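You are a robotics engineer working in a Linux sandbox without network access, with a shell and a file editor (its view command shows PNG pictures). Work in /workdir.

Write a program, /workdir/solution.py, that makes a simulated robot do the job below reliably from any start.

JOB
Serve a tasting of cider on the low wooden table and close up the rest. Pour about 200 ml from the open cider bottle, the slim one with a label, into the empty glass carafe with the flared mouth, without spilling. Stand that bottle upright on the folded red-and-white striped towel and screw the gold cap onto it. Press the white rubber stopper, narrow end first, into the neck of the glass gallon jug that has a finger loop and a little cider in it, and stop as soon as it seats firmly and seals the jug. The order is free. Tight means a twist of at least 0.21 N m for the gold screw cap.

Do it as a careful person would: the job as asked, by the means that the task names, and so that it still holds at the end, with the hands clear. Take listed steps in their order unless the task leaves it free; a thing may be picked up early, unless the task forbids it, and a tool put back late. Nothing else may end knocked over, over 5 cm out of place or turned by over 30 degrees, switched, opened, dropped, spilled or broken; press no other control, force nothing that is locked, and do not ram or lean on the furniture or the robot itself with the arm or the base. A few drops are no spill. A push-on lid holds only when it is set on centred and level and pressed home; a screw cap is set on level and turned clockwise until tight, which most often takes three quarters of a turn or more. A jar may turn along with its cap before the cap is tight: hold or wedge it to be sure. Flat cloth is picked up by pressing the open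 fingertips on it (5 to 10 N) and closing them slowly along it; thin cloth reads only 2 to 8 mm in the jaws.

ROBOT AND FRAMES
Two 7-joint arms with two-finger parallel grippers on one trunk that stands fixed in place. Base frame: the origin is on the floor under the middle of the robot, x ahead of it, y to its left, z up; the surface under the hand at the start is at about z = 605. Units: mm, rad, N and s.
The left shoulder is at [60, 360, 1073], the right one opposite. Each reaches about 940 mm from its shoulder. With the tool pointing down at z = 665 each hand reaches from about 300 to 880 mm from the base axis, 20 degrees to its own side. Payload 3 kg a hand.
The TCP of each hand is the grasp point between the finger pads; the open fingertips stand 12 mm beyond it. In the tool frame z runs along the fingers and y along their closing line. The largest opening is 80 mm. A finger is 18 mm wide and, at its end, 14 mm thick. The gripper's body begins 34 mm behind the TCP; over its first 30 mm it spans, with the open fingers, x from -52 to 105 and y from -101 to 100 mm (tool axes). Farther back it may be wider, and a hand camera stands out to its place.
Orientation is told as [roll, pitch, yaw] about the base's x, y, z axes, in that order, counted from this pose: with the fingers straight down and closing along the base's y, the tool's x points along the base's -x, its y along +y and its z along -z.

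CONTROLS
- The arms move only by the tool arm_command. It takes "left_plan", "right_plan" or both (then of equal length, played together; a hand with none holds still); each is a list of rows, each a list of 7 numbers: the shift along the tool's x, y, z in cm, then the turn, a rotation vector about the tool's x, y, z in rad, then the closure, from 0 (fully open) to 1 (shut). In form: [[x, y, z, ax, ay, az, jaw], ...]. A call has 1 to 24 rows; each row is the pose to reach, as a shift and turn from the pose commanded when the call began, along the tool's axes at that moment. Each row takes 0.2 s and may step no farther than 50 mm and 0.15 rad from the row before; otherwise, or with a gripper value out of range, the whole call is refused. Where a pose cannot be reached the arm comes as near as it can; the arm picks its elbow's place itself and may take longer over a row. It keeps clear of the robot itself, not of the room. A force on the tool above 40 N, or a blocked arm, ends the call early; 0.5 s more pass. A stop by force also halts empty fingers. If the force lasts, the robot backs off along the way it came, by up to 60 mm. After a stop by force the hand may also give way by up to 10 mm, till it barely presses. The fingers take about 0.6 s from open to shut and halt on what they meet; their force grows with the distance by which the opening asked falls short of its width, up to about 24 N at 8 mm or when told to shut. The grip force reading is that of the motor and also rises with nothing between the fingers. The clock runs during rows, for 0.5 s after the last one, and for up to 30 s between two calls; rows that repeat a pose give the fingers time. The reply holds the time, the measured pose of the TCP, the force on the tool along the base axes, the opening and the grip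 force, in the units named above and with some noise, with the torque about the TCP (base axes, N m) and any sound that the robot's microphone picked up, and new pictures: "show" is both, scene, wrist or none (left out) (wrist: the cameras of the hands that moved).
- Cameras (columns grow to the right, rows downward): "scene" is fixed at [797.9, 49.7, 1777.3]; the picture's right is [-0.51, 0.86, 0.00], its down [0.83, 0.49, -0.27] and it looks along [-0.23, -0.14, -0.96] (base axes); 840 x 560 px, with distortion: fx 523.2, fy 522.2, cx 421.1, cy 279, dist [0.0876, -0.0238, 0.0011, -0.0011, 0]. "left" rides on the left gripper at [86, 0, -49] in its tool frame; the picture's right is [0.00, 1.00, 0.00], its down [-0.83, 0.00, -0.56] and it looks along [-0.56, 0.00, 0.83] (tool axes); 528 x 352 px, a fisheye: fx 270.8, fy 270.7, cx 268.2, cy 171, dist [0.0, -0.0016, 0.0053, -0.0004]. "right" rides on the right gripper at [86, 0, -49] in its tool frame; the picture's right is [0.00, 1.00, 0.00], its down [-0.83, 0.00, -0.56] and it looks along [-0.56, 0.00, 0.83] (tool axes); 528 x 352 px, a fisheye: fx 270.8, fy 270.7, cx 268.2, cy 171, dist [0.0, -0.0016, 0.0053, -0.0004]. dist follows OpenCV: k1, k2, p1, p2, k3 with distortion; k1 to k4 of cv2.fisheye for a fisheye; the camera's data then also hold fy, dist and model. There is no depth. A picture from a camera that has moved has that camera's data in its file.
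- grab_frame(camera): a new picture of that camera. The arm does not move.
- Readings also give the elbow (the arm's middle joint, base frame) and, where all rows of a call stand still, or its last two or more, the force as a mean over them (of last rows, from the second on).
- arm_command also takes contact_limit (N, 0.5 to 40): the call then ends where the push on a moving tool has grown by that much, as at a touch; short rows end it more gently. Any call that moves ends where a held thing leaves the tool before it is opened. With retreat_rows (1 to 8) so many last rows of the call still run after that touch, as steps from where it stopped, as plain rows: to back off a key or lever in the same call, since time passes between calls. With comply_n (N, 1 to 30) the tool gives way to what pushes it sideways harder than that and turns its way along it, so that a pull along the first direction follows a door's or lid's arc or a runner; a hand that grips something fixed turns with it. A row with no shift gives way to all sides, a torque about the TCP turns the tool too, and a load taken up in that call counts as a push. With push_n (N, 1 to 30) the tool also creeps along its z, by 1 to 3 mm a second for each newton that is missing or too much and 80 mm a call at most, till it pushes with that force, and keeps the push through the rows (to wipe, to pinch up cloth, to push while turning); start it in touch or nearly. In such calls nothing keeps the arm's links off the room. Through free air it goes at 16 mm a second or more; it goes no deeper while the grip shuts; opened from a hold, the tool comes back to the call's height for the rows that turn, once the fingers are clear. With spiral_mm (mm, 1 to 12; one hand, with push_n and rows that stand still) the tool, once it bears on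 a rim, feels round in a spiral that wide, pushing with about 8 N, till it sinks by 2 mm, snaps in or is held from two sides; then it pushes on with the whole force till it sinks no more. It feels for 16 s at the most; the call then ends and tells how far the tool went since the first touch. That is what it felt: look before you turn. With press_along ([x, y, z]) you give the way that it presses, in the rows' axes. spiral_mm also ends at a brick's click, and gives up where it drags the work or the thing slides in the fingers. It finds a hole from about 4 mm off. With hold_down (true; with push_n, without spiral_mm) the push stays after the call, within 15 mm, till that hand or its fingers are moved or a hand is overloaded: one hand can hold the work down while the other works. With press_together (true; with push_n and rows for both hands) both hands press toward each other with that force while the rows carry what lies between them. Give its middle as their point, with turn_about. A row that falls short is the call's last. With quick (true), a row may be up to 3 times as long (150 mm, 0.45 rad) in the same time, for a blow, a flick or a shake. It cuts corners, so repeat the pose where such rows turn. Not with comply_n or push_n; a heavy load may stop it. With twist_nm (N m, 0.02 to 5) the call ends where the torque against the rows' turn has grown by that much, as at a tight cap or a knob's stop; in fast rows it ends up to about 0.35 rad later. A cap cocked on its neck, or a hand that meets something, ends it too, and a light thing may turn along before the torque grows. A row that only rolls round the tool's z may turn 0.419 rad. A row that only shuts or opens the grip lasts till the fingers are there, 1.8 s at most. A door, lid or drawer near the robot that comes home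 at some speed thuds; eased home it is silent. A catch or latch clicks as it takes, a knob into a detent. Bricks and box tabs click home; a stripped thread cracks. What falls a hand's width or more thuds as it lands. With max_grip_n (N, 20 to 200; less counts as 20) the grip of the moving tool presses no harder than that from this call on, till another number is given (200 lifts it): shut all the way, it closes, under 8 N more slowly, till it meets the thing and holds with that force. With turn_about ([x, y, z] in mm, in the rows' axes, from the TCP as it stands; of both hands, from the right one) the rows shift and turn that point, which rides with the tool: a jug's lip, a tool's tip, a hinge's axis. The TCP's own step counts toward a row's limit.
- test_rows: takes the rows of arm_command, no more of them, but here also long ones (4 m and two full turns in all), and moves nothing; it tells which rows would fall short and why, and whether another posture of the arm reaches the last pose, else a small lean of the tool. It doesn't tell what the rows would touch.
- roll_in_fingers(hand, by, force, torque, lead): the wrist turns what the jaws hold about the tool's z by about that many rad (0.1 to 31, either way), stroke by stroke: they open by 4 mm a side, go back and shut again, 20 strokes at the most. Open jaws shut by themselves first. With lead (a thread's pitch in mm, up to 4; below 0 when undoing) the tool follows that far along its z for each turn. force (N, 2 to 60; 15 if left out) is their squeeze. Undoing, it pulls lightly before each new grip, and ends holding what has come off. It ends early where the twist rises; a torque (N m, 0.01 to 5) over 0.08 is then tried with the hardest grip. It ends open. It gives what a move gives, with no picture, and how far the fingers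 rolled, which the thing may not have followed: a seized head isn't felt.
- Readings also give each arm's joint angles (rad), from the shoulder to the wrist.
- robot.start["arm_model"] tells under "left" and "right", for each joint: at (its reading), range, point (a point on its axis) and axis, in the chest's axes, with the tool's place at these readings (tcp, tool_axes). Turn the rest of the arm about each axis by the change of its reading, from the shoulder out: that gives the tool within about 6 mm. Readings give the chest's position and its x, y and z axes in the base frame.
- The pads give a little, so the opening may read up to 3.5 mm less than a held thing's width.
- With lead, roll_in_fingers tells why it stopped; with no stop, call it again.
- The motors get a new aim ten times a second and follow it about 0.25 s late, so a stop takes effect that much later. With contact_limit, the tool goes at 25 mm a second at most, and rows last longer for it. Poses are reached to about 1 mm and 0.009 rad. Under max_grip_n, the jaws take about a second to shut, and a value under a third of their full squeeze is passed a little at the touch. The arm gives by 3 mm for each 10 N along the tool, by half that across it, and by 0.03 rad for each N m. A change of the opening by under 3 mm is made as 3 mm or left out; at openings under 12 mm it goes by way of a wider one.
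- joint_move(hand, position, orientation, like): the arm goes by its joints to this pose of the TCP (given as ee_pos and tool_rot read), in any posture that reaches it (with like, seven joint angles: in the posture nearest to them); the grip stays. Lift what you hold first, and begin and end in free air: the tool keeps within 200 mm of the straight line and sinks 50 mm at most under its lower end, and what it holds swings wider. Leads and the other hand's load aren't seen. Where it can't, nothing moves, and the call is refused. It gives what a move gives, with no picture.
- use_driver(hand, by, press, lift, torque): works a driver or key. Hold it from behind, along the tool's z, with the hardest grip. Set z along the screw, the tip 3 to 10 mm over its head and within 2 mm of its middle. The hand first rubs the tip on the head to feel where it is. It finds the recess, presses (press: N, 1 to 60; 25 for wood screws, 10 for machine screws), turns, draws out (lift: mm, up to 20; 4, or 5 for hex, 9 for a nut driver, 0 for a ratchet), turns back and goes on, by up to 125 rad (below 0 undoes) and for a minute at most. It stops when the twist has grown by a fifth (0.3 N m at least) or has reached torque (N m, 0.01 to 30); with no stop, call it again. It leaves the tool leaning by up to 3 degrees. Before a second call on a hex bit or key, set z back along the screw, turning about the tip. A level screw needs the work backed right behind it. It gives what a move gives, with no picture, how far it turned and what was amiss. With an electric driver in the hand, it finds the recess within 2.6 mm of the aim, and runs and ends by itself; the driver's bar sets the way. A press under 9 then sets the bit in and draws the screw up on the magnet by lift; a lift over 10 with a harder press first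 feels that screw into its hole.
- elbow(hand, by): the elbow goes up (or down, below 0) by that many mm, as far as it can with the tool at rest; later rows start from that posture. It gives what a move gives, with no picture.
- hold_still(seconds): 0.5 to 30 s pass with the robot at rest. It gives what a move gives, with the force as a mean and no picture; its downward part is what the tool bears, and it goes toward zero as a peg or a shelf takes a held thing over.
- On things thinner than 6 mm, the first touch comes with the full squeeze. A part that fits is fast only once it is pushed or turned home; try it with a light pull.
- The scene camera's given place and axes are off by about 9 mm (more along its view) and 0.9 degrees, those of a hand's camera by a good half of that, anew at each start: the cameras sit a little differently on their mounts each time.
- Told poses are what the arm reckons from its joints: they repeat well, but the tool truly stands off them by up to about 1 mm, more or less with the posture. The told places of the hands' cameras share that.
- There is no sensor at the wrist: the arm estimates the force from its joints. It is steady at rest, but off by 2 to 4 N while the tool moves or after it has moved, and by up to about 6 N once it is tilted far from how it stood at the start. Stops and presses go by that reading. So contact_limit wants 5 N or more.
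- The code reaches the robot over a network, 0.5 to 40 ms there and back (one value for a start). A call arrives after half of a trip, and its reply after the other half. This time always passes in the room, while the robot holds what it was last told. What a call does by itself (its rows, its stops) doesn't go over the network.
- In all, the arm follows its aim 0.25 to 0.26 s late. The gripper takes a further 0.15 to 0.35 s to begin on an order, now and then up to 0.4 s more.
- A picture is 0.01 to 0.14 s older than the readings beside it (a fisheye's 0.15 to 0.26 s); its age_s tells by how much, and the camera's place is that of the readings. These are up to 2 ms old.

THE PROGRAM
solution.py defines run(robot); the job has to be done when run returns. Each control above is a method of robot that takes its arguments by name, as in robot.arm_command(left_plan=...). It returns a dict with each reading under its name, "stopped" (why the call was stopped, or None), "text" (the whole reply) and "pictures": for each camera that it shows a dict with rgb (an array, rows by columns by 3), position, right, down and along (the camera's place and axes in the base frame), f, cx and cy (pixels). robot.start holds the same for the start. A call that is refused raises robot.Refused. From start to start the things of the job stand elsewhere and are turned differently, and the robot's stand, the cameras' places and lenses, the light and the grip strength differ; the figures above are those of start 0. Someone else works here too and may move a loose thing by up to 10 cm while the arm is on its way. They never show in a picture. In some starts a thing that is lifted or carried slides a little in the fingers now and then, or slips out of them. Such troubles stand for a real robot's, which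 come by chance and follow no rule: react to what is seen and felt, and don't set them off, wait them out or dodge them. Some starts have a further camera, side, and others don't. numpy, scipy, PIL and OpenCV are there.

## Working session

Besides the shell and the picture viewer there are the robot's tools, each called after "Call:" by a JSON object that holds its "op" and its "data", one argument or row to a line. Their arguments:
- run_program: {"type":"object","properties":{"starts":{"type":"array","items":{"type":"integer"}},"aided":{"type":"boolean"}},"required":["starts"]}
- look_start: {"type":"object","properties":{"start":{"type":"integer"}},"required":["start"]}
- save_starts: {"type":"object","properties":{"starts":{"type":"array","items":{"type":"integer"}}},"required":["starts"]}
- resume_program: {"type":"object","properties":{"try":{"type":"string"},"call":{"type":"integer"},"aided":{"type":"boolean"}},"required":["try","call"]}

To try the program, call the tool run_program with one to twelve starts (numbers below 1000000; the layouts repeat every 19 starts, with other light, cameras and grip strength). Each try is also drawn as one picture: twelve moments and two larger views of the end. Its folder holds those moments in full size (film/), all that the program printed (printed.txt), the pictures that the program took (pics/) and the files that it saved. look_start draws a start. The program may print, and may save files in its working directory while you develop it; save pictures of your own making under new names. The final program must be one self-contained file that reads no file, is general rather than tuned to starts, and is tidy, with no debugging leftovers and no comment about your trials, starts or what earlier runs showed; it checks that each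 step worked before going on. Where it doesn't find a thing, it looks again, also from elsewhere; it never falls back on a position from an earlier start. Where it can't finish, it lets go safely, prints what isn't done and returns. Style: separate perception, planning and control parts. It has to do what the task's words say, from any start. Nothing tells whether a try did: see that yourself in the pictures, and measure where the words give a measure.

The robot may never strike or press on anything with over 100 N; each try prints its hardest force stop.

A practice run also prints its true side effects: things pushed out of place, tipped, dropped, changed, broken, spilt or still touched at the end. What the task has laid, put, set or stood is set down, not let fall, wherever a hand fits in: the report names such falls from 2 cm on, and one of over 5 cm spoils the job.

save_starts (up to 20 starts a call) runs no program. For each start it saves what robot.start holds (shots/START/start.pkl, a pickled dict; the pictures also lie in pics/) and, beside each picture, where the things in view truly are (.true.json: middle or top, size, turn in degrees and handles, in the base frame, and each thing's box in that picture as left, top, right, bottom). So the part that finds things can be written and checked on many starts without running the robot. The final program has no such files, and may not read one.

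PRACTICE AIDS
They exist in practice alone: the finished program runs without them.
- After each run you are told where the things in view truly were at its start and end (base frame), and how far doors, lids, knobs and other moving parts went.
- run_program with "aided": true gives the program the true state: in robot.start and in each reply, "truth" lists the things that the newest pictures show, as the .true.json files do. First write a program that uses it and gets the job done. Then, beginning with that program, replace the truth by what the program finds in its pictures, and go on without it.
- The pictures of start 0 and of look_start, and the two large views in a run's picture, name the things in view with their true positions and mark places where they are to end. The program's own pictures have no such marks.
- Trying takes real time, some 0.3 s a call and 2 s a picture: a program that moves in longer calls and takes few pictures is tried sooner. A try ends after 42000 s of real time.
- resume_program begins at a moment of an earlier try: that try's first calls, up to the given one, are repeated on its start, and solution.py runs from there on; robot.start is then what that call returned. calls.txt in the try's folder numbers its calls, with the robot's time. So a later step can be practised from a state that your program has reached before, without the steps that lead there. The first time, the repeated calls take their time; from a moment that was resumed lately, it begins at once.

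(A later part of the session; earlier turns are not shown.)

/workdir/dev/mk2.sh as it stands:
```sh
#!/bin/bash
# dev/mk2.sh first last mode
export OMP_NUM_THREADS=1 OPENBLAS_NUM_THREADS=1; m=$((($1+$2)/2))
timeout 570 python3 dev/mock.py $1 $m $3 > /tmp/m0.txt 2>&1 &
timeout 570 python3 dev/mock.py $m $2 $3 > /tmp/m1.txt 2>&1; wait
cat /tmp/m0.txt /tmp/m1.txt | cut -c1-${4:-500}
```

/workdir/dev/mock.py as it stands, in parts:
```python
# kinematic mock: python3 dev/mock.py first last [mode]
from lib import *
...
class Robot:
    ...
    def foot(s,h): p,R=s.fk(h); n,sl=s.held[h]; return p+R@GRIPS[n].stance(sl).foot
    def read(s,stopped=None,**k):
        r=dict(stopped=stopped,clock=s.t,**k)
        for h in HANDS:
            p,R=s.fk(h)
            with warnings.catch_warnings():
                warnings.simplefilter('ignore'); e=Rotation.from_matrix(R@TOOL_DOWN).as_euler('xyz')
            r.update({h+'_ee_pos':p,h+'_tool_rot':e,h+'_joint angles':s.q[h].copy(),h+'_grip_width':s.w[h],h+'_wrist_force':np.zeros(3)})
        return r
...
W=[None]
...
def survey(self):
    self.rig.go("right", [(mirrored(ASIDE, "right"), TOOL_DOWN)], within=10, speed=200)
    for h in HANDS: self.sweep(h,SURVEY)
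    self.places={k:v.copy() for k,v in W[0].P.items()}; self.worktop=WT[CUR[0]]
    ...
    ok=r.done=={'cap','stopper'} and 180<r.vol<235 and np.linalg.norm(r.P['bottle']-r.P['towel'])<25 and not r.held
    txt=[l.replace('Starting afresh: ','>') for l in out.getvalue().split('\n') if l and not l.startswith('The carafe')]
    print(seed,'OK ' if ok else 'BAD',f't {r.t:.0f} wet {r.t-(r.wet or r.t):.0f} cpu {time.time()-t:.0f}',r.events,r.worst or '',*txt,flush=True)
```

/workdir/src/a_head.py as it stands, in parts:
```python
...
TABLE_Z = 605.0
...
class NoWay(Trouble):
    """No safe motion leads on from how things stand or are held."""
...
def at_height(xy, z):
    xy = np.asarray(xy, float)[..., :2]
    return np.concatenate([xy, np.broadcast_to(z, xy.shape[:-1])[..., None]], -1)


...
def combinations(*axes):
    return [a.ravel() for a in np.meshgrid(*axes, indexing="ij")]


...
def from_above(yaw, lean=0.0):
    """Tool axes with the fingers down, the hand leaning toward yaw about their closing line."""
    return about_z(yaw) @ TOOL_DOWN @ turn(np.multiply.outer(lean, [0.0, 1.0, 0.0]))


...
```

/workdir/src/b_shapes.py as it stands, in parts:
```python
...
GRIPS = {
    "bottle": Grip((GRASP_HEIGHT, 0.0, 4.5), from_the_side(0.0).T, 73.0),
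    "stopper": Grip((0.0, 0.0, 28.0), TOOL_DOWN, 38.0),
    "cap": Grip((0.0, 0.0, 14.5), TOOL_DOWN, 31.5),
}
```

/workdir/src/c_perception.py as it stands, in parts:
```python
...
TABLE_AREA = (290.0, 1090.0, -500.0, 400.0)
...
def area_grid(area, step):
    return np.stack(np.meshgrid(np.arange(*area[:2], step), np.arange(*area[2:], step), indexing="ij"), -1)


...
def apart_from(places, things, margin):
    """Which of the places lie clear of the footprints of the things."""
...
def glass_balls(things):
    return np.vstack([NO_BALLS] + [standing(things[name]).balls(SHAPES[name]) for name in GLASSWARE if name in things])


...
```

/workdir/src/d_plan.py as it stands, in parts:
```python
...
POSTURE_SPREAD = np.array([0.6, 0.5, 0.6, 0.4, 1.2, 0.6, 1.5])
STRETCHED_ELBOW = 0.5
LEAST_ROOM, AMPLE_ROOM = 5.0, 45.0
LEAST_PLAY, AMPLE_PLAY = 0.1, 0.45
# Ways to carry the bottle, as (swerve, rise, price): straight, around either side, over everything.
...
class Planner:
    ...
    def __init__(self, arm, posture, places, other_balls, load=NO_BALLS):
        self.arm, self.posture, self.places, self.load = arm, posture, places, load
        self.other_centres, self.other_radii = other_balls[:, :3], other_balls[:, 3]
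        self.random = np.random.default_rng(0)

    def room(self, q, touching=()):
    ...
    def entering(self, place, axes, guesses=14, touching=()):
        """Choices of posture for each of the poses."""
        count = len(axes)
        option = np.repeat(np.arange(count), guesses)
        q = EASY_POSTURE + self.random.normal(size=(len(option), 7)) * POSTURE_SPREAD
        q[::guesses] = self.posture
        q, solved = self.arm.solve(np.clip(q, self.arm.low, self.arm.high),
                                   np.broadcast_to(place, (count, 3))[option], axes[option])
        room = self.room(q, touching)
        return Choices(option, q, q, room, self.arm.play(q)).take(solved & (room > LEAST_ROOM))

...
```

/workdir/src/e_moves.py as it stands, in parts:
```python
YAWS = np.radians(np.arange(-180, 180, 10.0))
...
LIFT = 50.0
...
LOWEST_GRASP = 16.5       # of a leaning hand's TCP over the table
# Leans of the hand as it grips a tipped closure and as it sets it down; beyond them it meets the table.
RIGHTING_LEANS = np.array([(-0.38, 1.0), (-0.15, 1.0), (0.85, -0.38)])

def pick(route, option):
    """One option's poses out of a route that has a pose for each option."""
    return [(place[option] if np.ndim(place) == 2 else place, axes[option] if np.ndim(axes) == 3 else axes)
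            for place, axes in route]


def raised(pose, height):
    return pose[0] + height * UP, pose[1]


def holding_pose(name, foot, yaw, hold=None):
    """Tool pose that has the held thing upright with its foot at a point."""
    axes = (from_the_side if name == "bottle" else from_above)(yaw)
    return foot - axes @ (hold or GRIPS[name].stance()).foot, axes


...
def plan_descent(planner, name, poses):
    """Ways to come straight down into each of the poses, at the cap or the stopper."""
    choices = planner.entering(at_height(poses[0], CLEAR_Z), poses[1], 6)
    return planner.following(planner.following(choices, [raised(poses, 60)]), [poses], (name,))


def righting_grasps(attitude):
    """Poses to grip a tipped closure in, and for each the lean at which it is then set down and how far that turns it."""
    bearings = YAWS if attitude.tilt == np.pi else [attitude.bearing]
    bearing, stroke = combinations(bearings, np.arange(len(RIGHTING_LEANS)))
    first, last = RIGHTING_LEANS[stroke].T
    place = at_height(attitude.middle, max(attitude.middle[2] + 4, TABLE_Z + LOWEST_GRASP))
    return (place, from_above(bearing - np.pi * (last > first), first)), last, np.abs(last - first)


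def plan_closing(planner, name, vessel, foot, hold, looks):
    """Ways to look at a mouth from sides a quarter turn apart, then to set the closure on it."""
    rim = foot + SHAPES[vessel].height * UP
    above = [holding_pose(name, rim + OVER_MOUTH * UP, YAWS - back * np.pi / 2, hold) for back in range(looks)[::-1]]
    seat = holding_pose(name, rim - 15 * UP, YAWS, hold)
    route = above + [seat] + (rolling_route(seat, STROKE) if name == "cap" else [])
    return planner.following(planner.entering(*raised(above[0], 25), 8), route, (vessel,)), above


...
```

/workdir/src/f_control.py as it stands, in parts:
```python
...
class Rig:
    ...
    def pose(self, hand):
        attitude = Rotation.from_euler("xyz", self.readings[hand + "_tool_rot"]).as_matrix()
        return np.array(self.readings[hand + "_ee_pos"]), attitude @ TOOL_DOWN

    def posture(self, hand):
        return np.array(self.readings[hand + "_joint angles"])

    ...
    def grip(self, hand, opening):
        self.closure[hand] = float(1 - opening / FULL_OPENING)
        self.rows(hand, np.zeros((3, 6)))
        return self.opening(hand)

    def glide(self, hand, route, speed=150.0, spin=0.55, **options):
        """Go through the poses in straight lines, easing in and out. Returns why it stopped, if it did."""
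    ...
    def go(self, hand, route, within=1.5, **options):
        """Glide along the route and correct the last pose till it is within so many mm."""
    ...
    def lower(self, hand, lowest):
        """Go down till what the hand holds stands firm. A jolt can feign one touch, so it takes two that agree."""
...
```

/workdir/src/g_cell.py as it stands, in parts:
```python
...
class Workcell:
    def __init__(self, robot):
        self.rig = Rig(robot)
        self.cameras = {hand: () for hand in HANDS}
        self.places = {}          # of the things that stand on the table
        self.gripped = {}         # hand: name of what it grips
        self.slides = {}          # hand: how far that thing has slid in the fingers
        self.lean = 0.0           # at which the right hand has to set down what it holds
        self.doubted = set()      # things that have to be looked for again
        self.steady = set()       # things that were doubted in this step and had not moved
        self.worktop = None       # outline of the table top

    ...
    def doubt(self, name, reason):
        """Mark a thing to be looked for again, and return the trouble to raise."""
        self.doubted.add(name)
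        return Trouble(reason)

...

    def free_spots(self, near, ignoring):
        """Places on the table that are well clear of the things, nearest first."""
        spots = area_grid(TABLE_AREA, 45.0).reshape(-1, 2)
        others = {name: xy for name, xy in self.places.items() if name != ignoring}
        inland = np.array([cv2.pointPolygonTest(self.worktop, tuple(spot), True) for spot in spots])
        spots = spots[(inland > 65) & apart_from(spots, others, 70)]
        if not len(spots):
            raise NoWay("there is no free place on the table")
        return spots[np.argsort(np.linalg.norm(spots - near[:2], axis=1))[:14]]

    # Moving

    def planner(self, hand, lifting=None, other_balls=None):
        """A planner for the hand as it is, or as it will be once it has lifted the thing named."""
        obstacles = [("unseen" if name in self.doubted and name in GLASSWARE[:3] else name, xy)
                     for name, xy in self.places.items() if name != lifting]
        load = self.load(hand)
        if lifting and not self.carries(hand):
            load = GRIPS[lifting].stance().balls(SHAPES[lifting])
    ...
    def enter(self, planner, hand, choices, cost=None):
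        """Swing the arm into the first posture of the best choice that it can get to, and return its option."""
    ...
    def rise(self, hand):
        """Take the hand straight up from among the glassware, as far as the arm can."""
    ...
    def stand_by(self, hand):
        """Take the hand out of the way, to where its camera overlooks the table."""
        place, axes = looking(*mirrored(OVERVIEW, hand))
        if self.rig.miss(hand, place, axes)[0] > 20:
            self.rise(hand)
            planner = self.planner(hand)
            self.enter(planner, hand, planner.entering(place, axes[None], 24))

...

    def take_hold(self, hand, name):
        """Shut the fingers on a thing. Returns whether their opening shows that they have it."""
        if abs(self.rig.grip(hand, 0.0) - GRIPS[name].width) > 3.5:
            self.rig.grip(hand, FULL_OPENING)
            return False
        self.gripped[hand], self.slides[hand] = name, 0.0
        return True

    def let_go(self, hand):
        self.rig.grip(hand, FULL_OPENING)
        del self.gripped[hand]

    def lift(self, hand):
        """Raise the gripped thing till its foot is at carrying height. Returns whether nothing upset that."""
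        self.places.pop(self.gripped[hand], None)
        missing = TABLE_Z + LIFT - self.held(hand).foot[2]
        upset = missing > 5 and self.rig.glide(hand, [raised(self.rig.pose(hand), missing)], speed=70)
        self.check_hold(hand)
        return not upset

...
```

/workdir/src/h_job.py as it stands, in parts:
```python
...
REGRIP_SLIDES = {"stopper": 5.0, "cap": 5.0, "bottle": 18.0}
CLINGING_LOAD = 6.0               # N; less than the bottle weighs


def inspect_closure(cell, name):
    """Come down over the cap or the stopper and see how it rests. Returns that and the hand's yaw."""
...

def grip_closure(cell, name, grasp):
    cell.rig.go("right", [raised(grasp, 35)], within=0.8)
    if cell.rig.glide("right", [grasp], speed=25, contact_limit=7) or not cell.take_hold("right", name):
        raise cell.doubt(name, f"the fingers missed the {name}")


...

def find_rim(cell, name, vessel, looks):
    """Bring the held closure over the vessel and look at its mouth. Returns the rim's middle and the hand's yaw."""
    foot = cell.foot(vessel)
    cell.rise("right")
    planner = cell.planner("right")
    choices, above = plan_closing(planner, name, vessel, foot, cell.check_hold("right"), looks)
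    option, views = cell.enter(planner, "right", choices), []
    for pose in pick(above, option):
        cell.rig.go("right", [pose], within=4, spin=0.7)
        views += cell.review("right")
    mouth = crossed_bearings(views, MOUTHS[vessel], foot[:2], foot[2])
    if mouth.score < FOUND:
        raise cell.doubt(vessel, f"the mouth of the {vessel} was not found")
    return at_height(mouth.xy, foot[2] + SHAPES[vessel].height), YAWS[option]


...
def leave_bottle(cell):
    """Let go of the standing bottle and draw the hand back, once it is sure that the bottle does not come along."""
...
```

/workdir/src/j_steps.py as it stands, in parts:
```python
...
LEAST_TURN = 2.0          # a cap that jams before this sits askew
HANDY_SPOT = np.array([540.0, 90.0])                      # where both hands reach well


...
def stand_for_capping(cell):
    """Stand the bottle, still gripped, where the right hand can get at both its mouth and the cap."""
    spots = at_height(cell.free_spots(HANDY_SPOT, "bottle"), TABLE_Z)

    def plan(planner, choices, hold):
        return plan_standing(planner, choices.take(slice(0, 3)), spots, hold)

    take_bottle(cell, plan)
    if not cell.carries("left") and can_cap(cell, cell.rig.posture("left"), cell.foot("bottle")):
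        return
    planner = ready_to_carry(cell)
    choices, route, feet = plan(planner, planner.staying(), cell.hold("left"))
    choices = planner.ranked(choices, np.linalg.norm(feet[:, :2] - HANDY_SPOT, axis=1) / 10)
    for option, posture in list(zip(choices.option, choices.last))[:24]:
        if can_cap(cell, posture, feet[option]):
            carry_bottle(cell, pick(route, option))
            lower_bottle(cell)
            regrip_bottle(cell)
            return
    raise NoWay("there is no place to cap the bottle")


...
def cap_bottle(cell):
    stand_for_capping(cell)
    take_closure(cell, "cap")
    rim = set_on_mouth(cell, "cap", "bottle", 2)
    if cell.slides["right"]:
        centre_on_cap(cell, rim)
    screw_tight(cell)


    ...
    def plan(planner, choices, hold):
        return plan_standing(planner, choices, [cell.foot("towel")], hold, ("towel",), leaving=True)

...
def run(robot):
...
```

```bash
cd /workdir && cat > dev/z1.py <<'EOF'
from mock import *
import mock
for seed in (0,5,7,11,16,18):
    r=W[0]=Robot(seed,''); cell=Workcell(r); cell.survey(); cell.stand_by('left'); cell.stand_by('right')
    print(seed,{k:v.round().tolist() for k,v in cell.places.items()})
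    for name in('stopper','cap'):
        pl=cell.planner('right')
        if name=='cap': pl.places=[e for e in pl.places if e[0] not in('stopper','bottle')]
        for first,flip in ((-.38,1),(-.15,1),(0,1),(.5,0),(.85,0)):
            poses=at_height(cell.places[name],605+21),from_above(YAWS-np.pi*flip,first)
            ok=set(plan_descent(pl,name,poses).option)
            print('  ',name[:3],f'{first:5}',''.join('#' if i in ok else '.' for i in range(36)))
EOF
OMP_NUM_THREADS=1 python3 dev/z1.py
```

```text
0 {'carboy': [969.0, -120.0], 'jug': [466.0, -343.0], 'carafe': [627.0, -3.0], 'bottle': [743.0, 26.0], 'towel': [806.0, 204.0], 'stopper': [431.0, -130.0], 'cap': [451.0, 28.0]}
   sto -0.38 .......#....############...#.#......
   sto -0.15 ########################..#......###
   sto     0 ####################.##..#...#######
   sto   0.5 #.....#........#####################
   sto  0.85 ##.............####.....############
   cap -0.38 .################.########...#...###
   cap -0.15 ##########################....#.####
   cap     0 ###########################...######
   cap   0.5 ####....#######.......##############
   cap  0.85 ###....#####..........##############
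5 {'carboy': [918.0, -68.0], 'jug': [394.0, -252.0], 'carafe': [669.0, 15.0], 'bottle': [371.0, 180.0], 'towel': [814.0, 232.0], 'stopper': [381.0, -80.0], 'cap': [401.0, 78.0]}
   sto -0.38 .....................####....#......
   sto -0.15 .....#........#......#..#........#..
   sto     0 ....###......###.......#............
   sto   0.5 ....................##############..
   sto  0.85 ....................#######..####...
   cap -0.38 .#.#######################.......#..
   cap -0.15 ###########################......###
   cap     0 ###########################....#####
   cap   0.5 #####....###########################
   cap  0.85 ..##...#########..######...########.
7 {'carboy': [918.0, -120.0], 'jug': [400.0, -300.0], 'carafe': [545.0, 8.0], 'bottle': [529.0, 142.0], 'towel': [806.0, 180.0], 'stopper': [381.0, -130.0], 'cap': [402.0, 29.0]}
   sto -0.38 .....................###.....#......
   sto -0.15 .....#........#.....................
   sto     0 .....##.......##.......#............
   sto   0.5 .....................############...
   sto  0.85 ..........................#######...
   cap -0.38 .#...###.............#...........#..
   cap -0.15 #######.....###......##.......#..###
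   cap     0 ##.........####.....####.......#####
   cap   0.5 ####.......................#########
   cap  0.85 ..##...##..................########.
11 {'carboy': [921.0, -119.0], 'jug': [504.0, -257.0], 'carafe': [558.0, -63.0], 'bottle': [437.0, 131.0], 'towel': [714.0, 232.0], 'stopper': [381.0, -130.0], 'cap': [402.0, 29.0]}
   sto -0.38 .............................#......
   sto -0.15 .##......##......##.................
   sto     0 ........###......###..........####..
   sto   0.5 ........................############
   sto  0.85 .........................#.######...
   cap -0.38 .#...#####################.......#..
   cap -0.15 ##########################....#..###
   cap     0 ###########################....#####
   cap   0.5 ####.....####.......################
   cap  0.85 ..##...###..........###############.
16 {'carboy': [968.0, -120.0], 'jug': [656.0, -214.0], 'carafe': [566.0, -34.0], 'bottle': [574.0, 238.0], 'towel': [750.0, 252.0], 'stopper': [430.0, -130.0], 'cap': [451.0, 28.0]}
   sto -0.38 .....#.#############.......#.#......
   sto -0.15 #####################..#..#.....####
   sto     0 ####################.##..#...#######
   sto   0.5 #.....#########...#........#########
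   sto  0.85 ##...##.#####................#######
   cap -0.38 .####........................#...###
   cap -0.15 #..........#.......#..........######
   cap     0 ..........##.......##.........#####.
   cap   0.5 ####......................##########
   cap  0.85 ###......................###########
18 {'carboy': [920.0, -120.0], 'jug': [626.0, -307.0], 'carafe': [627.0, 9.0], 'bottle': [560.0, 206.0], 'towel': [762.0, 204.0], 'stopper': [381.0, -131.0], 'cap': [401.0, 28.0]}
   sto -0.38 .....#..################.....#......
   sto -0.15 .#######################............
   sto     0 ####################.###...#.#######
   sto   0.5 .........###########################
   sto  0.85 ........#####...#################...
   cap -0.38 .#...#####################.......#..
   cap -0.15 ##########################....#..###
   cap     0 ############################...#####
   cap   0.5 ####.....###########################
   cap  0.85 ..##...#########....###############.
```

```bash
cd /workdir && cat > dev/ed.py <<'EOF'
def sub(path, old, new, count=1):
    path=path if path.startswith('/') else '/workdir/'+path
    s=open(path).read()
    assert old in s, (path, old[:60])
    open(path,'w').write(s.replace(old,new,count))
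def between(path, start, end, new):
    path=path if path.startswith('/') else '/workdir/'+path
    s=open(path).read(); a=s.index(start); b=s.index(end,a)
    open(path,'w').write(s[:a]+new+s[b:])
EOF
python3 - <<'EOF'
exec(open('/workdir/dev/ed.py').read())
between('src/e_moves.py','def righting_grasps','def plan_closing','''def righting_grasps(attitude):
    """Poses to grip a tipped closure in, the lean to set it down at, and a price for how little that helps."""
    askew, stroke = combinations(YAWS, np.arange(len(RIGHTING_LEANS)))
    first, last = RIGHTING_LEANS[stroke].T
    useful = (np.abs(askew) < 0.2) | (attitude.tilt == np.pi) | (first == last)
    place = at_height(attitude.middle, max(attitude.middle[2] + 4, TABLE_Z + LOWEST_GRASP))
    axes = from_above(attitude.bearing + askew - np.pi * (last > first), first)
    price = 60 * np.abs(np.sin(2 * askew)) - 300 * np.abs(last - first)
    return (place, axes[useful]), last[useful], price[useful]


''')
between('src/e_moves.py','# Leans of the hand as','\n\n\ndef pick','''# Leans of the hand as it grips a tipped closure and as it sets it down; the last pair only takes it to more room.
RIGHTING_LEANS = np.array([(-0.38, 1.0), (0.85, -0.38), (-0.15, 1.0), (0.0, 0.0)])''')
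sub('src/g_cell.py','self.lean = 0.0           # at which the right hand has to set down what it holds','self.lean = None          # at which the right hand has to set down a closure that it gripped tipped over')
between('src/g_cell.py','    def free_spots','    # Moving','''    def free_spots(self, near, ignoring, elbowroom=0.0):
        """Places on the table that are well clear of the things: near ones, with that much room if possible."""
        spots = area_grid(TABLE_AREA, 45.0).reshape(-1, 2)
        others = {name: xy for name, xy in self.places.items() if name != ignoring}
        inland = np.array([cv2.pointPolygonTest(self.worktop, tuple(spot), True) for spot in spots])
        spots = spots[(inland > 65) & apart_from(spots, others, 70)]
        if not len(spots):
            raise NoWay("there is no free place on the table")
        glass = glass_balls(others)
        room = (np.linalg.norm(spots[:, None] - glass[:, :2], axis=-1) - glass[:, 3]).min(1, initial=elbowroom)
        return spots[np.argsort(np.linalg.norm(spots - near[:2], axis=1) - 4 * room)[:14]]

''')
sub('src/g_cell.py','''    def take_hold(self, hand, name):
        """Shut the fingers on a thing. Returns whether their opening shows that they have it."""
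        if abs(self.rig.grip(hand, 0.0) - GRIPS[name].width) > 3.5:''','''    def take_hold(self, hand, name, leeway=3.5):
        """Shut the fingers on a thing. Returns whether their opening shows that they have it."""
        if abs(self.rig.grip(hand, 0.0) - GRIPS[name].width) > leeway:''')
between('src/h_job.py','def grip_closure','def find_rim','''def grip_closure(cell, name, grasp, leeway):
    cell.rig.go("right", [raised(grasp, 35)], within=0.8)
    if cell.rig.glide("right", [grasp], speed=25, contact_limit=7) or not cell.take_hold("right", name, leeway):
        raise cell.doubt(name, f"the fingers missed the {name}")


def grip_tipped_closure(cell, name, attitude):
    """Grip it with the hand leaning one way, so that it turns upright as the hand leans the other way."""
    cell.rise("right")
    if "left" in cell.gripped:
        leave_bottle(cell)
    cell.stand_by("left")
    planner = cell.planner("right")
    grasps, leans, prices = righting_grasps(attitude)
    option = cell.enter(planner, "right", plan_descent(planner, name, grasps), prices)
    cell.lean = leans[option]
    grip_closure(cell, name, pick([grasps], option)[0], 18.0)


def put_closure_down(cell):
    rig, name = cell.rig, cell.gripped["right"]
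    cell.rise("right")
    planner, axes = cell.planner("right"), from_above(YAWS, cell.lean or 0.0)
    spots = at_height(cell.free_spots(HANDY_SPOTS["right"], name, 160.0), TABLE_Z + LOWEST_GRASP)
    plans = [(plan_descent(planner, name, (spot, axes)), spot) for spot in spots[::2]]
    choices, spot = max(plans, key=lambda plan: len(set(plan[0].option)))
    rig.go("right", [(at_height(spot, TABLE_Z + LIFT), axes[cell.enter(planner, "right", choices)])], within=4)
    rig.lower("right", TABLE_Z + 8)
    cell.let_go("right")
    cell.places[name] = spot[:2]
    rig.go("right", [raised(rig.pose("right"), LIFT)], within=10, speed=60)


def take_closure(cell, name):
    """Get the cap or the stopper into the hand, upright and well gripped."""
    for _ in range(6):
        if "right" in cell.gripped:
            if cell.lean is None and cell.slides["right"] < REGRIP_SLIDES[name]:
                return
            put_closure_down(cell)
        attitude, yaw = inspect_closure(cell, name)
        if attitude.tilt:
            grip_tipped_closure(cell, name, attitude)
        else:
            cell.lean = None
            grip_closure(cell, name, holding_pose(name, cell.foot(name), yaw), 3.5)
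        cell.lift("right")
    raise NoWay(f"the {name} could not be gripped well")


''')
sub('src/h_job.py','CLINGING_LOAD = 6.0               # N; less than the bottle weighs\n','''CLINGING_LOAD = 6.0               # N; less than the bottle weighs
HANDY_SPOTS = {"left": np.array([540.0, 90.0]), "right": np.array([480.0, -60.0])}      # to set things down at
''')
sub('src/j_steps.py','HANDY_SPOT = np.array([540.0, 90.0])                      # where both hands reach well\n','')
sub('src/j_steps.py','HANDY_SPOT,','HANDY_SPOTS["left"],')
sub('src/j_steps.py','- HANDY_SPOT,','- HANDY_SPOTS["left"],')
sub('src/j_steps.py','''    take_closure(cell, "cap")
''','''    take_closure(cell, "cap")
    if "left" not in cell.gripped:
        stand_for_capping(cell)
''')
sub('dev/mock.py',"txt=[l.replace('Starting afresh: ','>') for l in out.getvalue().split('\\n') if l and not l.startswith('The carafe')]","txt=[l.replace('Starting afresh: ','>') for l in out.getvalue().split('\\n') if l and not l.startswith('The carafe')]; txt=[f'{k}x{len(list(g))}' for k,g in __import__('itertools').groupby(txt)]")
EOF
dev/mk2.sh 0 19 t 330
```

```text
0 OK  t 481 wet 272 cpu 15 [('stopper', 7), 'yaw -80 way -1 off 10 d 278 z 159', ('cap', 101), ('cap', 15)] 
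1 BAD t 375 wet 225 cpu 11 [('stopper', 7), 'yaw -100 way -1 off -0 d 278 z 159', ('cap', 12)]  >the right arm has no free way to its work.x8 Not done: sealing the jug, as the right arm has no free way to its work.x1
2 OK  t 475 wet 269 cpu 14 [('stopper', 7), 'yaw -120 way -1 off -10 d 387 z 172', ('cap', 101), ('cap', 7)] 
3 OK  t 475 wet 271 cpu 14 [('stopper', 7), 'yaw -120 way -1 off -20 d 328 z 165', ('cap', 101), ('cap', 7)] 
4 OK  t 530 wet 273 cpu 16 [('stopper', 101), ('stopper', 7), 'yaw -120 way -1 off -10 d 328 z 165', ('cap', 101), ('cap', 7)] 
5 OK  t 527 wet 269 cpu 17 [('stopper', 101), ('stopper', 7), 'yaw -80 way -1 off -10 d 278 z 159', ('cap', 101), ('cap', 7)] 
6 BAD t 463 wet 312 cpu 16 [('stopper', 15), 'yaw -80 way -1 off 30 d 328 z 165', ('cap', 86), ('cap', 7)]  >the right arm has no free way to its work.x8 Not done: sealing the jug, as the right arm has no free way to its work.x1 >there is no place to cap the bottle.x1
7 OK  t 525 wet 275 cpu 15 [('stopper', 86), ('stopper', 7), 'yaw -100 way -1 off 30 d 278 z 159', ('cap', 101), ('cap', 7)] 
8 OK  t 469 wet 270 cpu 14 [('stopper', 15), 'yaw -100 way -1 off -30 d 278 z 159', ('cap', 101), ('cap', 7)] 
9 OK  t 469 wet 221 cpu 13 [('stopper', 101), ('stopper', 7), 'yaw -120 way -1 off -20 d 328 z 165', ('cap', 15)] 
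10 OK  t 517 wet 271 cpu 15 [('stopper', 101), ('stopper', 12), 'yaw -100 way -1 off -20 d 278 z 159', ('cap', 101), ('cap', 20)] 
11 OK  t 465 wet 219 cpu 12 [('stopper', 86), ('stopper', 20), 'yaw -80 way -1 off 20 d 328 z 165', ('cap', 20)] 
12 OK  t 430 wet 233 cpu 11 [('stopper', 15), 'yaw -120 way -1 off -20 d 387 z 172', ('cap', 7)] 
13 OK  t 953 wet 274 cpu 27 [('stopper', 110), ('stopper', 86), ('stopper', 86), ('stopper', 86), ('stopper', 86), ('stopper', 86), ('stopper', 86), ('stopper', 86), ('stopper', 86), ('stopper', 86), ('stopper', 86), ('stopper', 20), 'yaw -140 way -1 off -10 d 387 z 172', ('cap', 101), ('cap', 18)]  >the stopper could not be gri
14 OK  t 534 wet 267 cpu 13 [('stopper', 101), ('stopper', 20), 'yaw -80 way -1 off -10 d 387 z 172', ('cap', 86), ('cap', 20)] 
15 OK  t 521 wet 266 cpu 16 [('stopper', 101), ('stopper', 7), 'yaw -80 way -1 off 20 d 278 z 159', ('cap', 101), ('cap', 7)] 
16 OK  t 470 wet 222 cpu 14 [('stopper', 86), ('stopper', 7), 'yaw -100 way -1 off -0 d 387 z 172', ('cap', 15)] 
17 OK  t 521 wet 269 cpu 15 [('stopper', 101), ('stopper', 7), 'yaw -140 way -1 off -10 d 278 z 159', ('cap', 101), ('cap', 7)] 
18 OK  t 472 wet 273 cpu 14 [('stopper', 15), 'yaw -140 way -1 off 10 d 387 z 172', ('cap', 101), ('cap', 7)] 
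```

```bash
cd /workdir && cat > dev/z2.py <<'EOF'
from mock import *
import mock
seed,mode=int(sys.argv[1]),sys.argv[2]
r=W[0]=Robot(seed,mode)
_e=Workcell.enter
def e(self,planner,hand,choices,cost=None):
    f=sys._getframe(1).f_code.co_name
    print(round(r.t),f,hand,len(choices),len(set(choices.option)),'room here',planner.room(planner.posture[None]).round(),'tcp',self.rig.pose(hand)[0].round(),{k:v.round().tolist() for k,v in self.places.items() if k in('stopper','cap')})
    return _e(self,planner,hand,choices,cost)
Workcell.enter=e
print({k:v.round().tolist() for k,v in r.P.items()})
run(r)
EOF
for s in 1 6 13; do OMP_NUM_THREADS=1 python3 dev/z2.py $s t | head -22 | cut -c1-200; done
```

```text
{'carboy': [968.0, -118.0], 'jug': [443.0, -334.0], 'carafe': [733.0, -53.0], 'bottle': [570.0, -48.0], 'towel': [734.0, 256.0], 'stopper': [431.0, -129.0], 'cap': [451.0, 30.0]}
48 stand_by left 23 1 room here [266.] tcp [ 400.  480. 1150.] {'stopper': [431.0, -129.0], 'cap': [451.0, 30.0]}
52 inspect_closure right 95 31 room here [217.] tcp [ 400. -480. 1150.] {'stopper': [431.0, -129.0], 'cap': [451.0, 30.0]}
64 grip_tipped_closure right 97 34 room here [125.] tcp [ 431. -129. 1000.] {'stopper': [431.0, -129.0], 'cap': [451.0, 30.0]}
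84 put_closure_down right 37 14 room here [118.] tcp [ 431. -129. 1000.] {'cap': [451.0, 30.0]}
103 inspect_closure right 0 0 room here [68.] tcp [ 470.  220. 1000.] {'cap': [451.0, 30.0], 'stopper': [470.0, 220.0]}
Starting afresh: the right arm has no free way to its work.
103 inspect_closure right 0 0 room here [68.] tcp [ 470.  220. 1000.] {'cap': [451.0, 30.0], 'stopper': [470.0, 220.0]}
Starting afresh: the right arm has no free way to its work.
103 inspect_closure right 0 0 room here [68.] tcp [ 470.  220. 1000.] {'cap': [451.0, 30.0], 'stopper': [470.0, 220.0]}
Starting afresh: the right arm has no free way to its work.
103 inspect_closure right 0 0 room here [68.] tcp [ 470.  220. 1000.] {'cap': [451.0, 30.0], 'stopper': [470.0, 220.0]}
Starting afresh: the right arm has no free way to its work.
103 inspect_closure right 0 0 room here [68.] tcp [ 470.  220. 1000.] {'cap': [451.0, 30.0], 'stopper': [470.0, 220.0]}
Starting afresh: the right arm has no free way to its work.
103 inspect_closure right 0 0 room here [68.] tcp [ 470.  220. 1000.] {'cap': [451.0, 30.0], 'stopper': [470.0, 220.0]}
Starting afresh: the right arm has no free way to its work.
103 inspect_closure right 0 0 room here [68.] tcp [ 470.  220. 1000.] {'cap': [451.0, 30.0], 'stopper': [470.0, 220.0]}
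Starting afresh: the right arm has no free way to its work.
103 inspect_closure right 0 0 room here [68.] tcp [ 470.  220. 1000.] {'cap': [451.0, 30.0], 'stopper': [470.0, 220.0]}
Starting afresh: the right arm has no free way to its work.
Not done: sealing the jug, as the right arm has no free way to its work.
{'carboy': [968.0, -119.0], 'jug': [551.0, -337.0], 'carafe': [564.0, -144.0], 'bottle': [523.0, -33.0], 'towel': [594.0, 116.0], 'stopper': [430.0, -131.0], 'cap': [451.0, 28.0]}
48 stand_by left 23 1 room here [266.] tcp [ 400.  480. 1150.] {'stopper': [430.0, -131.0], 'cap': [451.0, 28.0]}
51 inspect_closure right 11 3 room here [247.] tcp [ 400. -480. 1150.] {'stopper': [430.0, -131.0], 'cap': [451.0, 28.0]}
63 grip_tipped_closure right 15 5 room here [125.] tcp [ 430. -131. 1000.] {'stopper': [430.0, -131.0], 'cap': [451.0, 28.0]}
81 put_closure_down right 42 9 room here [120.] tcp [ 430. -131. 1000.] {'cap': [451.0, 28.0]}
100 inspect_closure right 0 0 room here [28.] tcp [ 470.  265. 1000.] {'cap': [451.0, 28.0], 'stopper': [470.0, 265.0]}
Starting afresh: the right arm has no free way to its work.
100 inspect_closure right 0 0 room here [28.] tcp [ 470.  265. 1000.] {'cap': [451.0, 28.0], 'stopper': [470.0, 265.0]}
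Starting afresh: the right arm has no free way to its work.
100 inspect_closure right 0 0 room here [28.] tcp [ 470.  265. 1000.] {'cap': [451.0, 28.0], 'stopper': [470.0, 265.0]}
Starting afresh: the right arm has no free way to its work.
100 inspect_closure right 0 0 room here [28.] tcp [ 470.  265. 1000.] {'cap': [451.0, 28.0], 'stopper': [470.0, 265.0]}
Starting afresh: the right arm has no free way to its work.
100 inspect_closure right 0 0 room here [28.] tcp [ 470.  265. 1000.] {'cap': [451.0, 28.0], 'stopper': [470.0, 265.0]}
Starting afresh: the right arm has no free way to its work.
100 inspect_closure right 0 0 room here [28.] tcp [ 470.  265. 1000.] {'cap': [451.0, 28.0], 'stopper': [470.0, 265.0]}
Starting afresh: the right arm has no free way to its work.
100 inspect_closure right 0 0 room here [28.] tcp [ 470.  265. 1000.] {'cap': [451.0, 28.0], 'stopper': [470.0, 265.0]}
Starting afresh: the right arm has no free way to its work.
100 inspect_closure right 0 0 room here [28.] tcp [ 470.  265. 1000.] {'cap': [451.0, 28.0], 'stopper': [470.0, 265.0]}
Starting afresh: the right arm has no free way to its work.
Not done: sealing the jug, as the right arm has no free way to its work.
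{'carboy': [917.0, -69.0], 'jug': [548.0, -112.0], 'carafe': [578.0, 85.0], 'bottle': [421.0, 203.0], 'towel': [706.0, 280.0], 'stopper': [381.0, -80.0], 'cap': [402.0, 78.0]}
49 stand_by left 23 1 room here [266.] tcp [ 400.  480. 1150.] {'stopper': [381.0, -80.0], 'cap': [402.0, 78.0]}
52 inspect_closure right 33 11 room here [266.] tcp [ 400. -480. 1150.] {'stopper': [381.0, -80.0], 'cap': [402.0, 78.0]}
66 grip_tipped_closure right 71 28 room here [114.] tcp [ 381.  -80. 1000.] {'stopper': [381.0, -80.0], 'cap': [402.0, 78.0]}
84 put_closure_down right 90 25 room here [104.] tcp [ 381.  -80. 1000.] {'cap': [402.0, 78.0]}
101 inspect_closure right 24 18 room here [133.] tcp [ 695. -275. 1000.] {'cap': [402.0, 78.0], 'stopper': [695.0, -275.0]}
115 grip_tipped_closure right 54 30 room here [131.] tcp [ 695. -275. 1000.] {'cap': [402.0, 78.0], 'stopper': [695.0, -275.0]}
131 put_closure_down right 63 29 room here [126.] tcp [ 695. -275. 1000.] {'cap': [402.0, 78.0]}
146 inspect_closure right 49 29 room here [126.] tcp [ 695. -275. 1000.] {'cap': [402.0, 78.0], 'stopper': [695.0, -275.0]}
158 grip_tipped_closure right 51 29 room here [126.] tcp [ 695. -275. 1000.] {'cap': [402.0, 78.0], 'stopper': [695.0, -275.0]}
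172 put_closure_down right 63 29 room here [126.] tcp [ 695. -275. 1000.] {'cap': [402.0, 78.0]}
188 inspect_closure right 49 29 room here [126.] tcp [ 695. -275. 1000.] {'cap': [402.0, 78.0], 'stopper': [695.0, -275.0]}
200 grip_tipped_closure right 51 29 room here [126.] tcp [ 695. -275. 1000.] {'cap': [402.0, 78.0], 'stopper': [695.0, -275.0]}
214 put_closure_down right 63 29 room here [126.] tcp [ 695. -275. 1000.] {'cap': [402.0, 78.0]}
230 inspect_closure right 49 29 room here [126.] tcp [ 695. -275. 1000.] {'cap': [402.0, 78.0], 'stopper': [695.0, -275.0]}
242 grip_tipped_closure right 51 29 room here [126.] tcp [ 695. -275. 1000.] {'cap': [402.0, 78.0], 'stopper': [695.0, -275.0]}
256 put_closure_down right 63 29 room here [126.] tcp [ 695. -275. 1000.] {'cap': [402.0, 78.0]}
272 inspect_closure right 49 29 room here [126.] tcp [ 695. -275. 1000.] {'cap': [402.0, 78.0], 'stopper': [695.0, -275.0]}
284 grip_tipped_closure right 52 30 room here [132.] tcp [ 695. -275. 1000.] {'cap': [402.0, 78.0], 'stopper': [695.0, -275.0]}
Starting afresh: the stopper could not be gripped well.
298 put_closure_down right 63 29 room here [126.] tcp [ 695. -275. 1000.] {'cap': [402.0, 78.0]}
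314 inspect_closure right 49 29 room here [126.] tcp [ 695. -275. 1000.] {'cap': [402.0, 78.0], 'stopper': [695.0, -275.0]}
```

```bash
cd /workdir && python3 - <<'EOF'
exec(open('/workdir/dev/ed.py').read())
s=open('src/d_plan.py').read()
s=s.replace('        self.random = np.random.default_rng(0)\n','').replace('self.random.','RANDOM.').replace('STRETCHED_ELBOW = 0.5\n','STRETCHED_ELBOW = 0.5\nRANDOM = np.random.default_rng(0)\n')
open('src/d_plan.py','w').write(s)
between('src/h_job.py','def put_closure_down','    rig.lower(','''def put_closure_down(cell):
    """Set the held closure down where the hand has the most ways to do so and to take it up again."""
    rig, name = cell.rig, cell.gripped["right"]
    cell.rise("right")
    planner, axes, plans = cell.planner("right"), from_above(YAWS, cell.lean or 0.0), []
    for spot in at_height(cell.free_spots(HANDY_SPOTS["right"], name, 140.0)[::2], TABLE_Z + LOWEST_GRASP):
        down, up = (plan_descent(planner, name, (spot, each)) for each in (axes, from_above(YAWS)))
        plans.append((len(set(down.option)) * len(set(up.option)), down, spot))
    _, choices, spot = max(plans, key=lambda plan: plan[0])
    option = cell.enter(planner, "right", choices, RANDOM.uniform(0, 30, len(YAWS)))
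    rig.go("right", [(at_height(spot, TABLE_Z + LIFT), axes[option])], within=4)
''')
sub('src/h_job.py','np.array([480.0, -60.0])','np.array([480.0, -120.0])')
EOF
dev/mk2.sh 0 38 t 250
```

```text
0 OK  t 476 wet 266 cpu 16 [('stopper', 7), 'yaw -80 way -1 off 10 d 278 z 159', ('cap', 101), ('cap', 7)] 
1 OK  t 438 wet 229 cpu 12 [('stopper', 7), 'yaw -100 way -1 off 10 d 278 z 159', ('cap', 12)] 
2 OK  t 475 wet 269 cpu 15 [('stopper', 7), 'yaw -120 way -1 off -10 d 387 z 172', ('cap', 101), ('cap', 7)] 
3 OK  t 471 wet 269 cpu 16 [('stopper', 7), 'yaw -120 way -1 off -20 d 278 z 159', ('cap', 101), ('cap', 7)] 
4 OK  t 539 wet 282 cpu 16 [('stopper', 101), ('stopper', 7), 'yaw -120 way -1 off -10 d 328 z 165', ('cap', 101), ('cap', 15)] 
5 OK  t 525 wet 268 cpu 15 [('stopper', 101), ('stopper', 7), 'yaw -80 way -1 off -10 d 278 z 159', ('cap', 101), ('cap', 7)] 
6 OK  t 520 wet 313 cpu 21 [('stopper', 15), 'yaw -140 way -1 off -30 d 273 z 186', ('cap', 86), ('cap', 15)]  >there is no place to cap the bottle.x1
7 OK  t 532 wet 273 cpu 16 [('stopper', 86), ('stopper', 7), 'yaw -100 way -1 off 30 d 278 z 159', ('cap', 101), ('cap', 12)] 
8 OK  t 473 wet 266 cpu 13 [('stopper', 15), 'yaw -100 way -1 off -30 d 278 z 159', ('cap', 101), ('cap', 7)] 
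9 OK  t 477 wet 229 cpu 15 [('stopper', 101), ('stopper', 7), 'yaw -120 way -1 off -30 d 273 z 186', ('cap', 12)] 
10 OK  t 525 wet 272 cpu 17 [('stopper', 101), ('stopper', 7), 'yaw -100 way -1 off -20 d 278 z 159', ('cap', 101), ('cap', 7)] 
11 OK  t 474 wet 228 cpu 14 [('stopper', 86), ('stopper', 20), 'yaw -80 way -1 off 20 d 328 z 165', ('cap', 20)] 
12 OK  t 439 wet 234 cpu 12 [('stopper', 15), 'yaw -120 way -1 off -20 d 387 z 172', ('cap', 7)] 
13 OK  t 538 wet 278 cpu 16 [('stopper', 110), ('stopper', 7), 'yaw -140 way -1 off -20 d 278 z 159', ('cap', 101), ('cap', 22)] 
14 OK  t 528 wet 269 cpu 15 [('stopper', 101), ('stopper', 20), 'yaw -80 way -1 off -0 d 387 z 172', ('cap', 86), ('cap', 12)] 
15 OK  t 520 wet 267 cpu 17 [('stopper', 101), ('stopper', 7), 'yaw -80 way -1 off 20 d 278 z 159', ('cap', 101), ('cap', 7)] 
16 OK  t 476 wet 230 cpu 13 [('stopper', 86), ('stopper', 20), 'yaw -100 way -1 off -0 d 387 z 172', ('cap', 7)] 
17 OK  t 542 wet 279 cpu 16 [('stopper', 101), ('stopper', 12), 'yaw -140 way -1 off 20 d 278 z 159', ('cap', 101), ('cap', 7)] 
18 OK  t 477 wet 275 cpu 15 [('stopper', 15), 'yaw -140 way -1 off 10 d 387 z 172', ('cap', 101), ('cap', 7)] 
19 OK  t 421 wet 220 cpu 14 [('stopper', 15), 'yaw -80 way -1 off 10 d 278 z 159', ('cap', 12)] 
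20 OK  t 479 wet 272 cpu 15 [('stopper', 22), 'yaw -120 way -1 off 20 d 278 z 159', ('cap', 101), ('cap', 15)] 
21 OK  t 479 wet 222 cpu 15 [('stopper', 101), ('stopper', 7), 'yaw -120 way -1 off -20 d 387 z 172', ('cap', 7)] 
22 OK  t 488 wet 277 cpu 15 [('stopper', 7), 'yaw -120 way -1 off -20 d 278 z 159', ('cap', 101), ('cap', 7)] 
23 OK  t 484 wet 227 cpu 15 [('stopper', 101), ('stopper', 7), 'yaw -120 way -1 off -10 d 328 z 165', ('cap', 7)] 
24 OK  t 471 wet 225 cpu 13 [('stopper', 86), ('stopper', 12), 'yaw -80 way -1 off -10 d 278 z 159', ('cap', 7)] 
25 OK  t 704 wet 276 cpu 27 [('stopper', 86), ('stopper', 86), ('stopper', 86), ('stopper', 86), ('stopper', 7), 'yaw -140 way -1 off -30 d 322 z 197', ('cap', 20)]  >the stopper could not be gripped well.x1 >there is no place to cap the bottle.x1
26 OK  t 481 wet 270 cpu 14 [('stopper', 7), 'yaw -100 way -1 off 30 d 278 z 159', ('cap', 101), ('cap', 7)] 
27 OK  t 521 wet 272 cpu 15 [('stopper', 101), ('stopper', 7), 'yaw -100 way -1 off -30 d 278 z 159', ('cap', 86), ('cap', 7)] 
28 OK  t 479 wet 223 cpu 14 [('stopper', 101), ('stopper', 7), 'yaw -120 way -1 off -20 d 328 z 165', ('cap', 7)] 
29 OK  t 476 wet 274 cpu 15 [('stopper', 15), 'yaw -100 way -1 off -20 d 278 z 159', ('cap', 101), ('cap', 7)] 
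30 OK  t 479 wet 224 cpu 14 [('stopper', 86), ('stopper', 7), 'yaw -80 way -1 off 20 d 328 z 165', ('cap', 15)] 
31 OK  t 496 wet 237 cpu 14 [('stopper', 101), ('stopper', 12), 'yaw -120 way -1 off -20 d 387 z 172', ('cap', 12)] 
32 OK  t 489 wet 278 cpu 14 [('stopper', 15), 'yaw -120 way -1 off -30 d 387 z 172', ('cap', 101), ('cap', 18)] 
33 OK  t 522 wet 269 cpu 15 [('stopper', 86), ('stopper', 22), 'yaw -80 way -1 off -10 d 387 z 172', ('cap', 101), ('cap', 20)] 
34 OK  t 422 wet 222 cpu 13 [('stopper', 15), 'yaw -80 way -1 off 20 d 278 z 159', ('cap', 12)] 
35 OK  t 431 wet 227 cpu 12 [('stopper', 7), 'yaw -100 way -1 off -0 d 387 z 172', ('cap', 12)] 
36 OK  t 437 wet 228 cpu 12 [('stopper', 7), 'yaw -140 way -1 off -10 d 278 z 159', ('cap', 15)] 
37 OK  t 486 wet 232 cpu 15 [('stopper', 101), ('stopper', 7), 'yaw -140 way -1 off 10 d 387 z 172', ('cap', 7)] 
```

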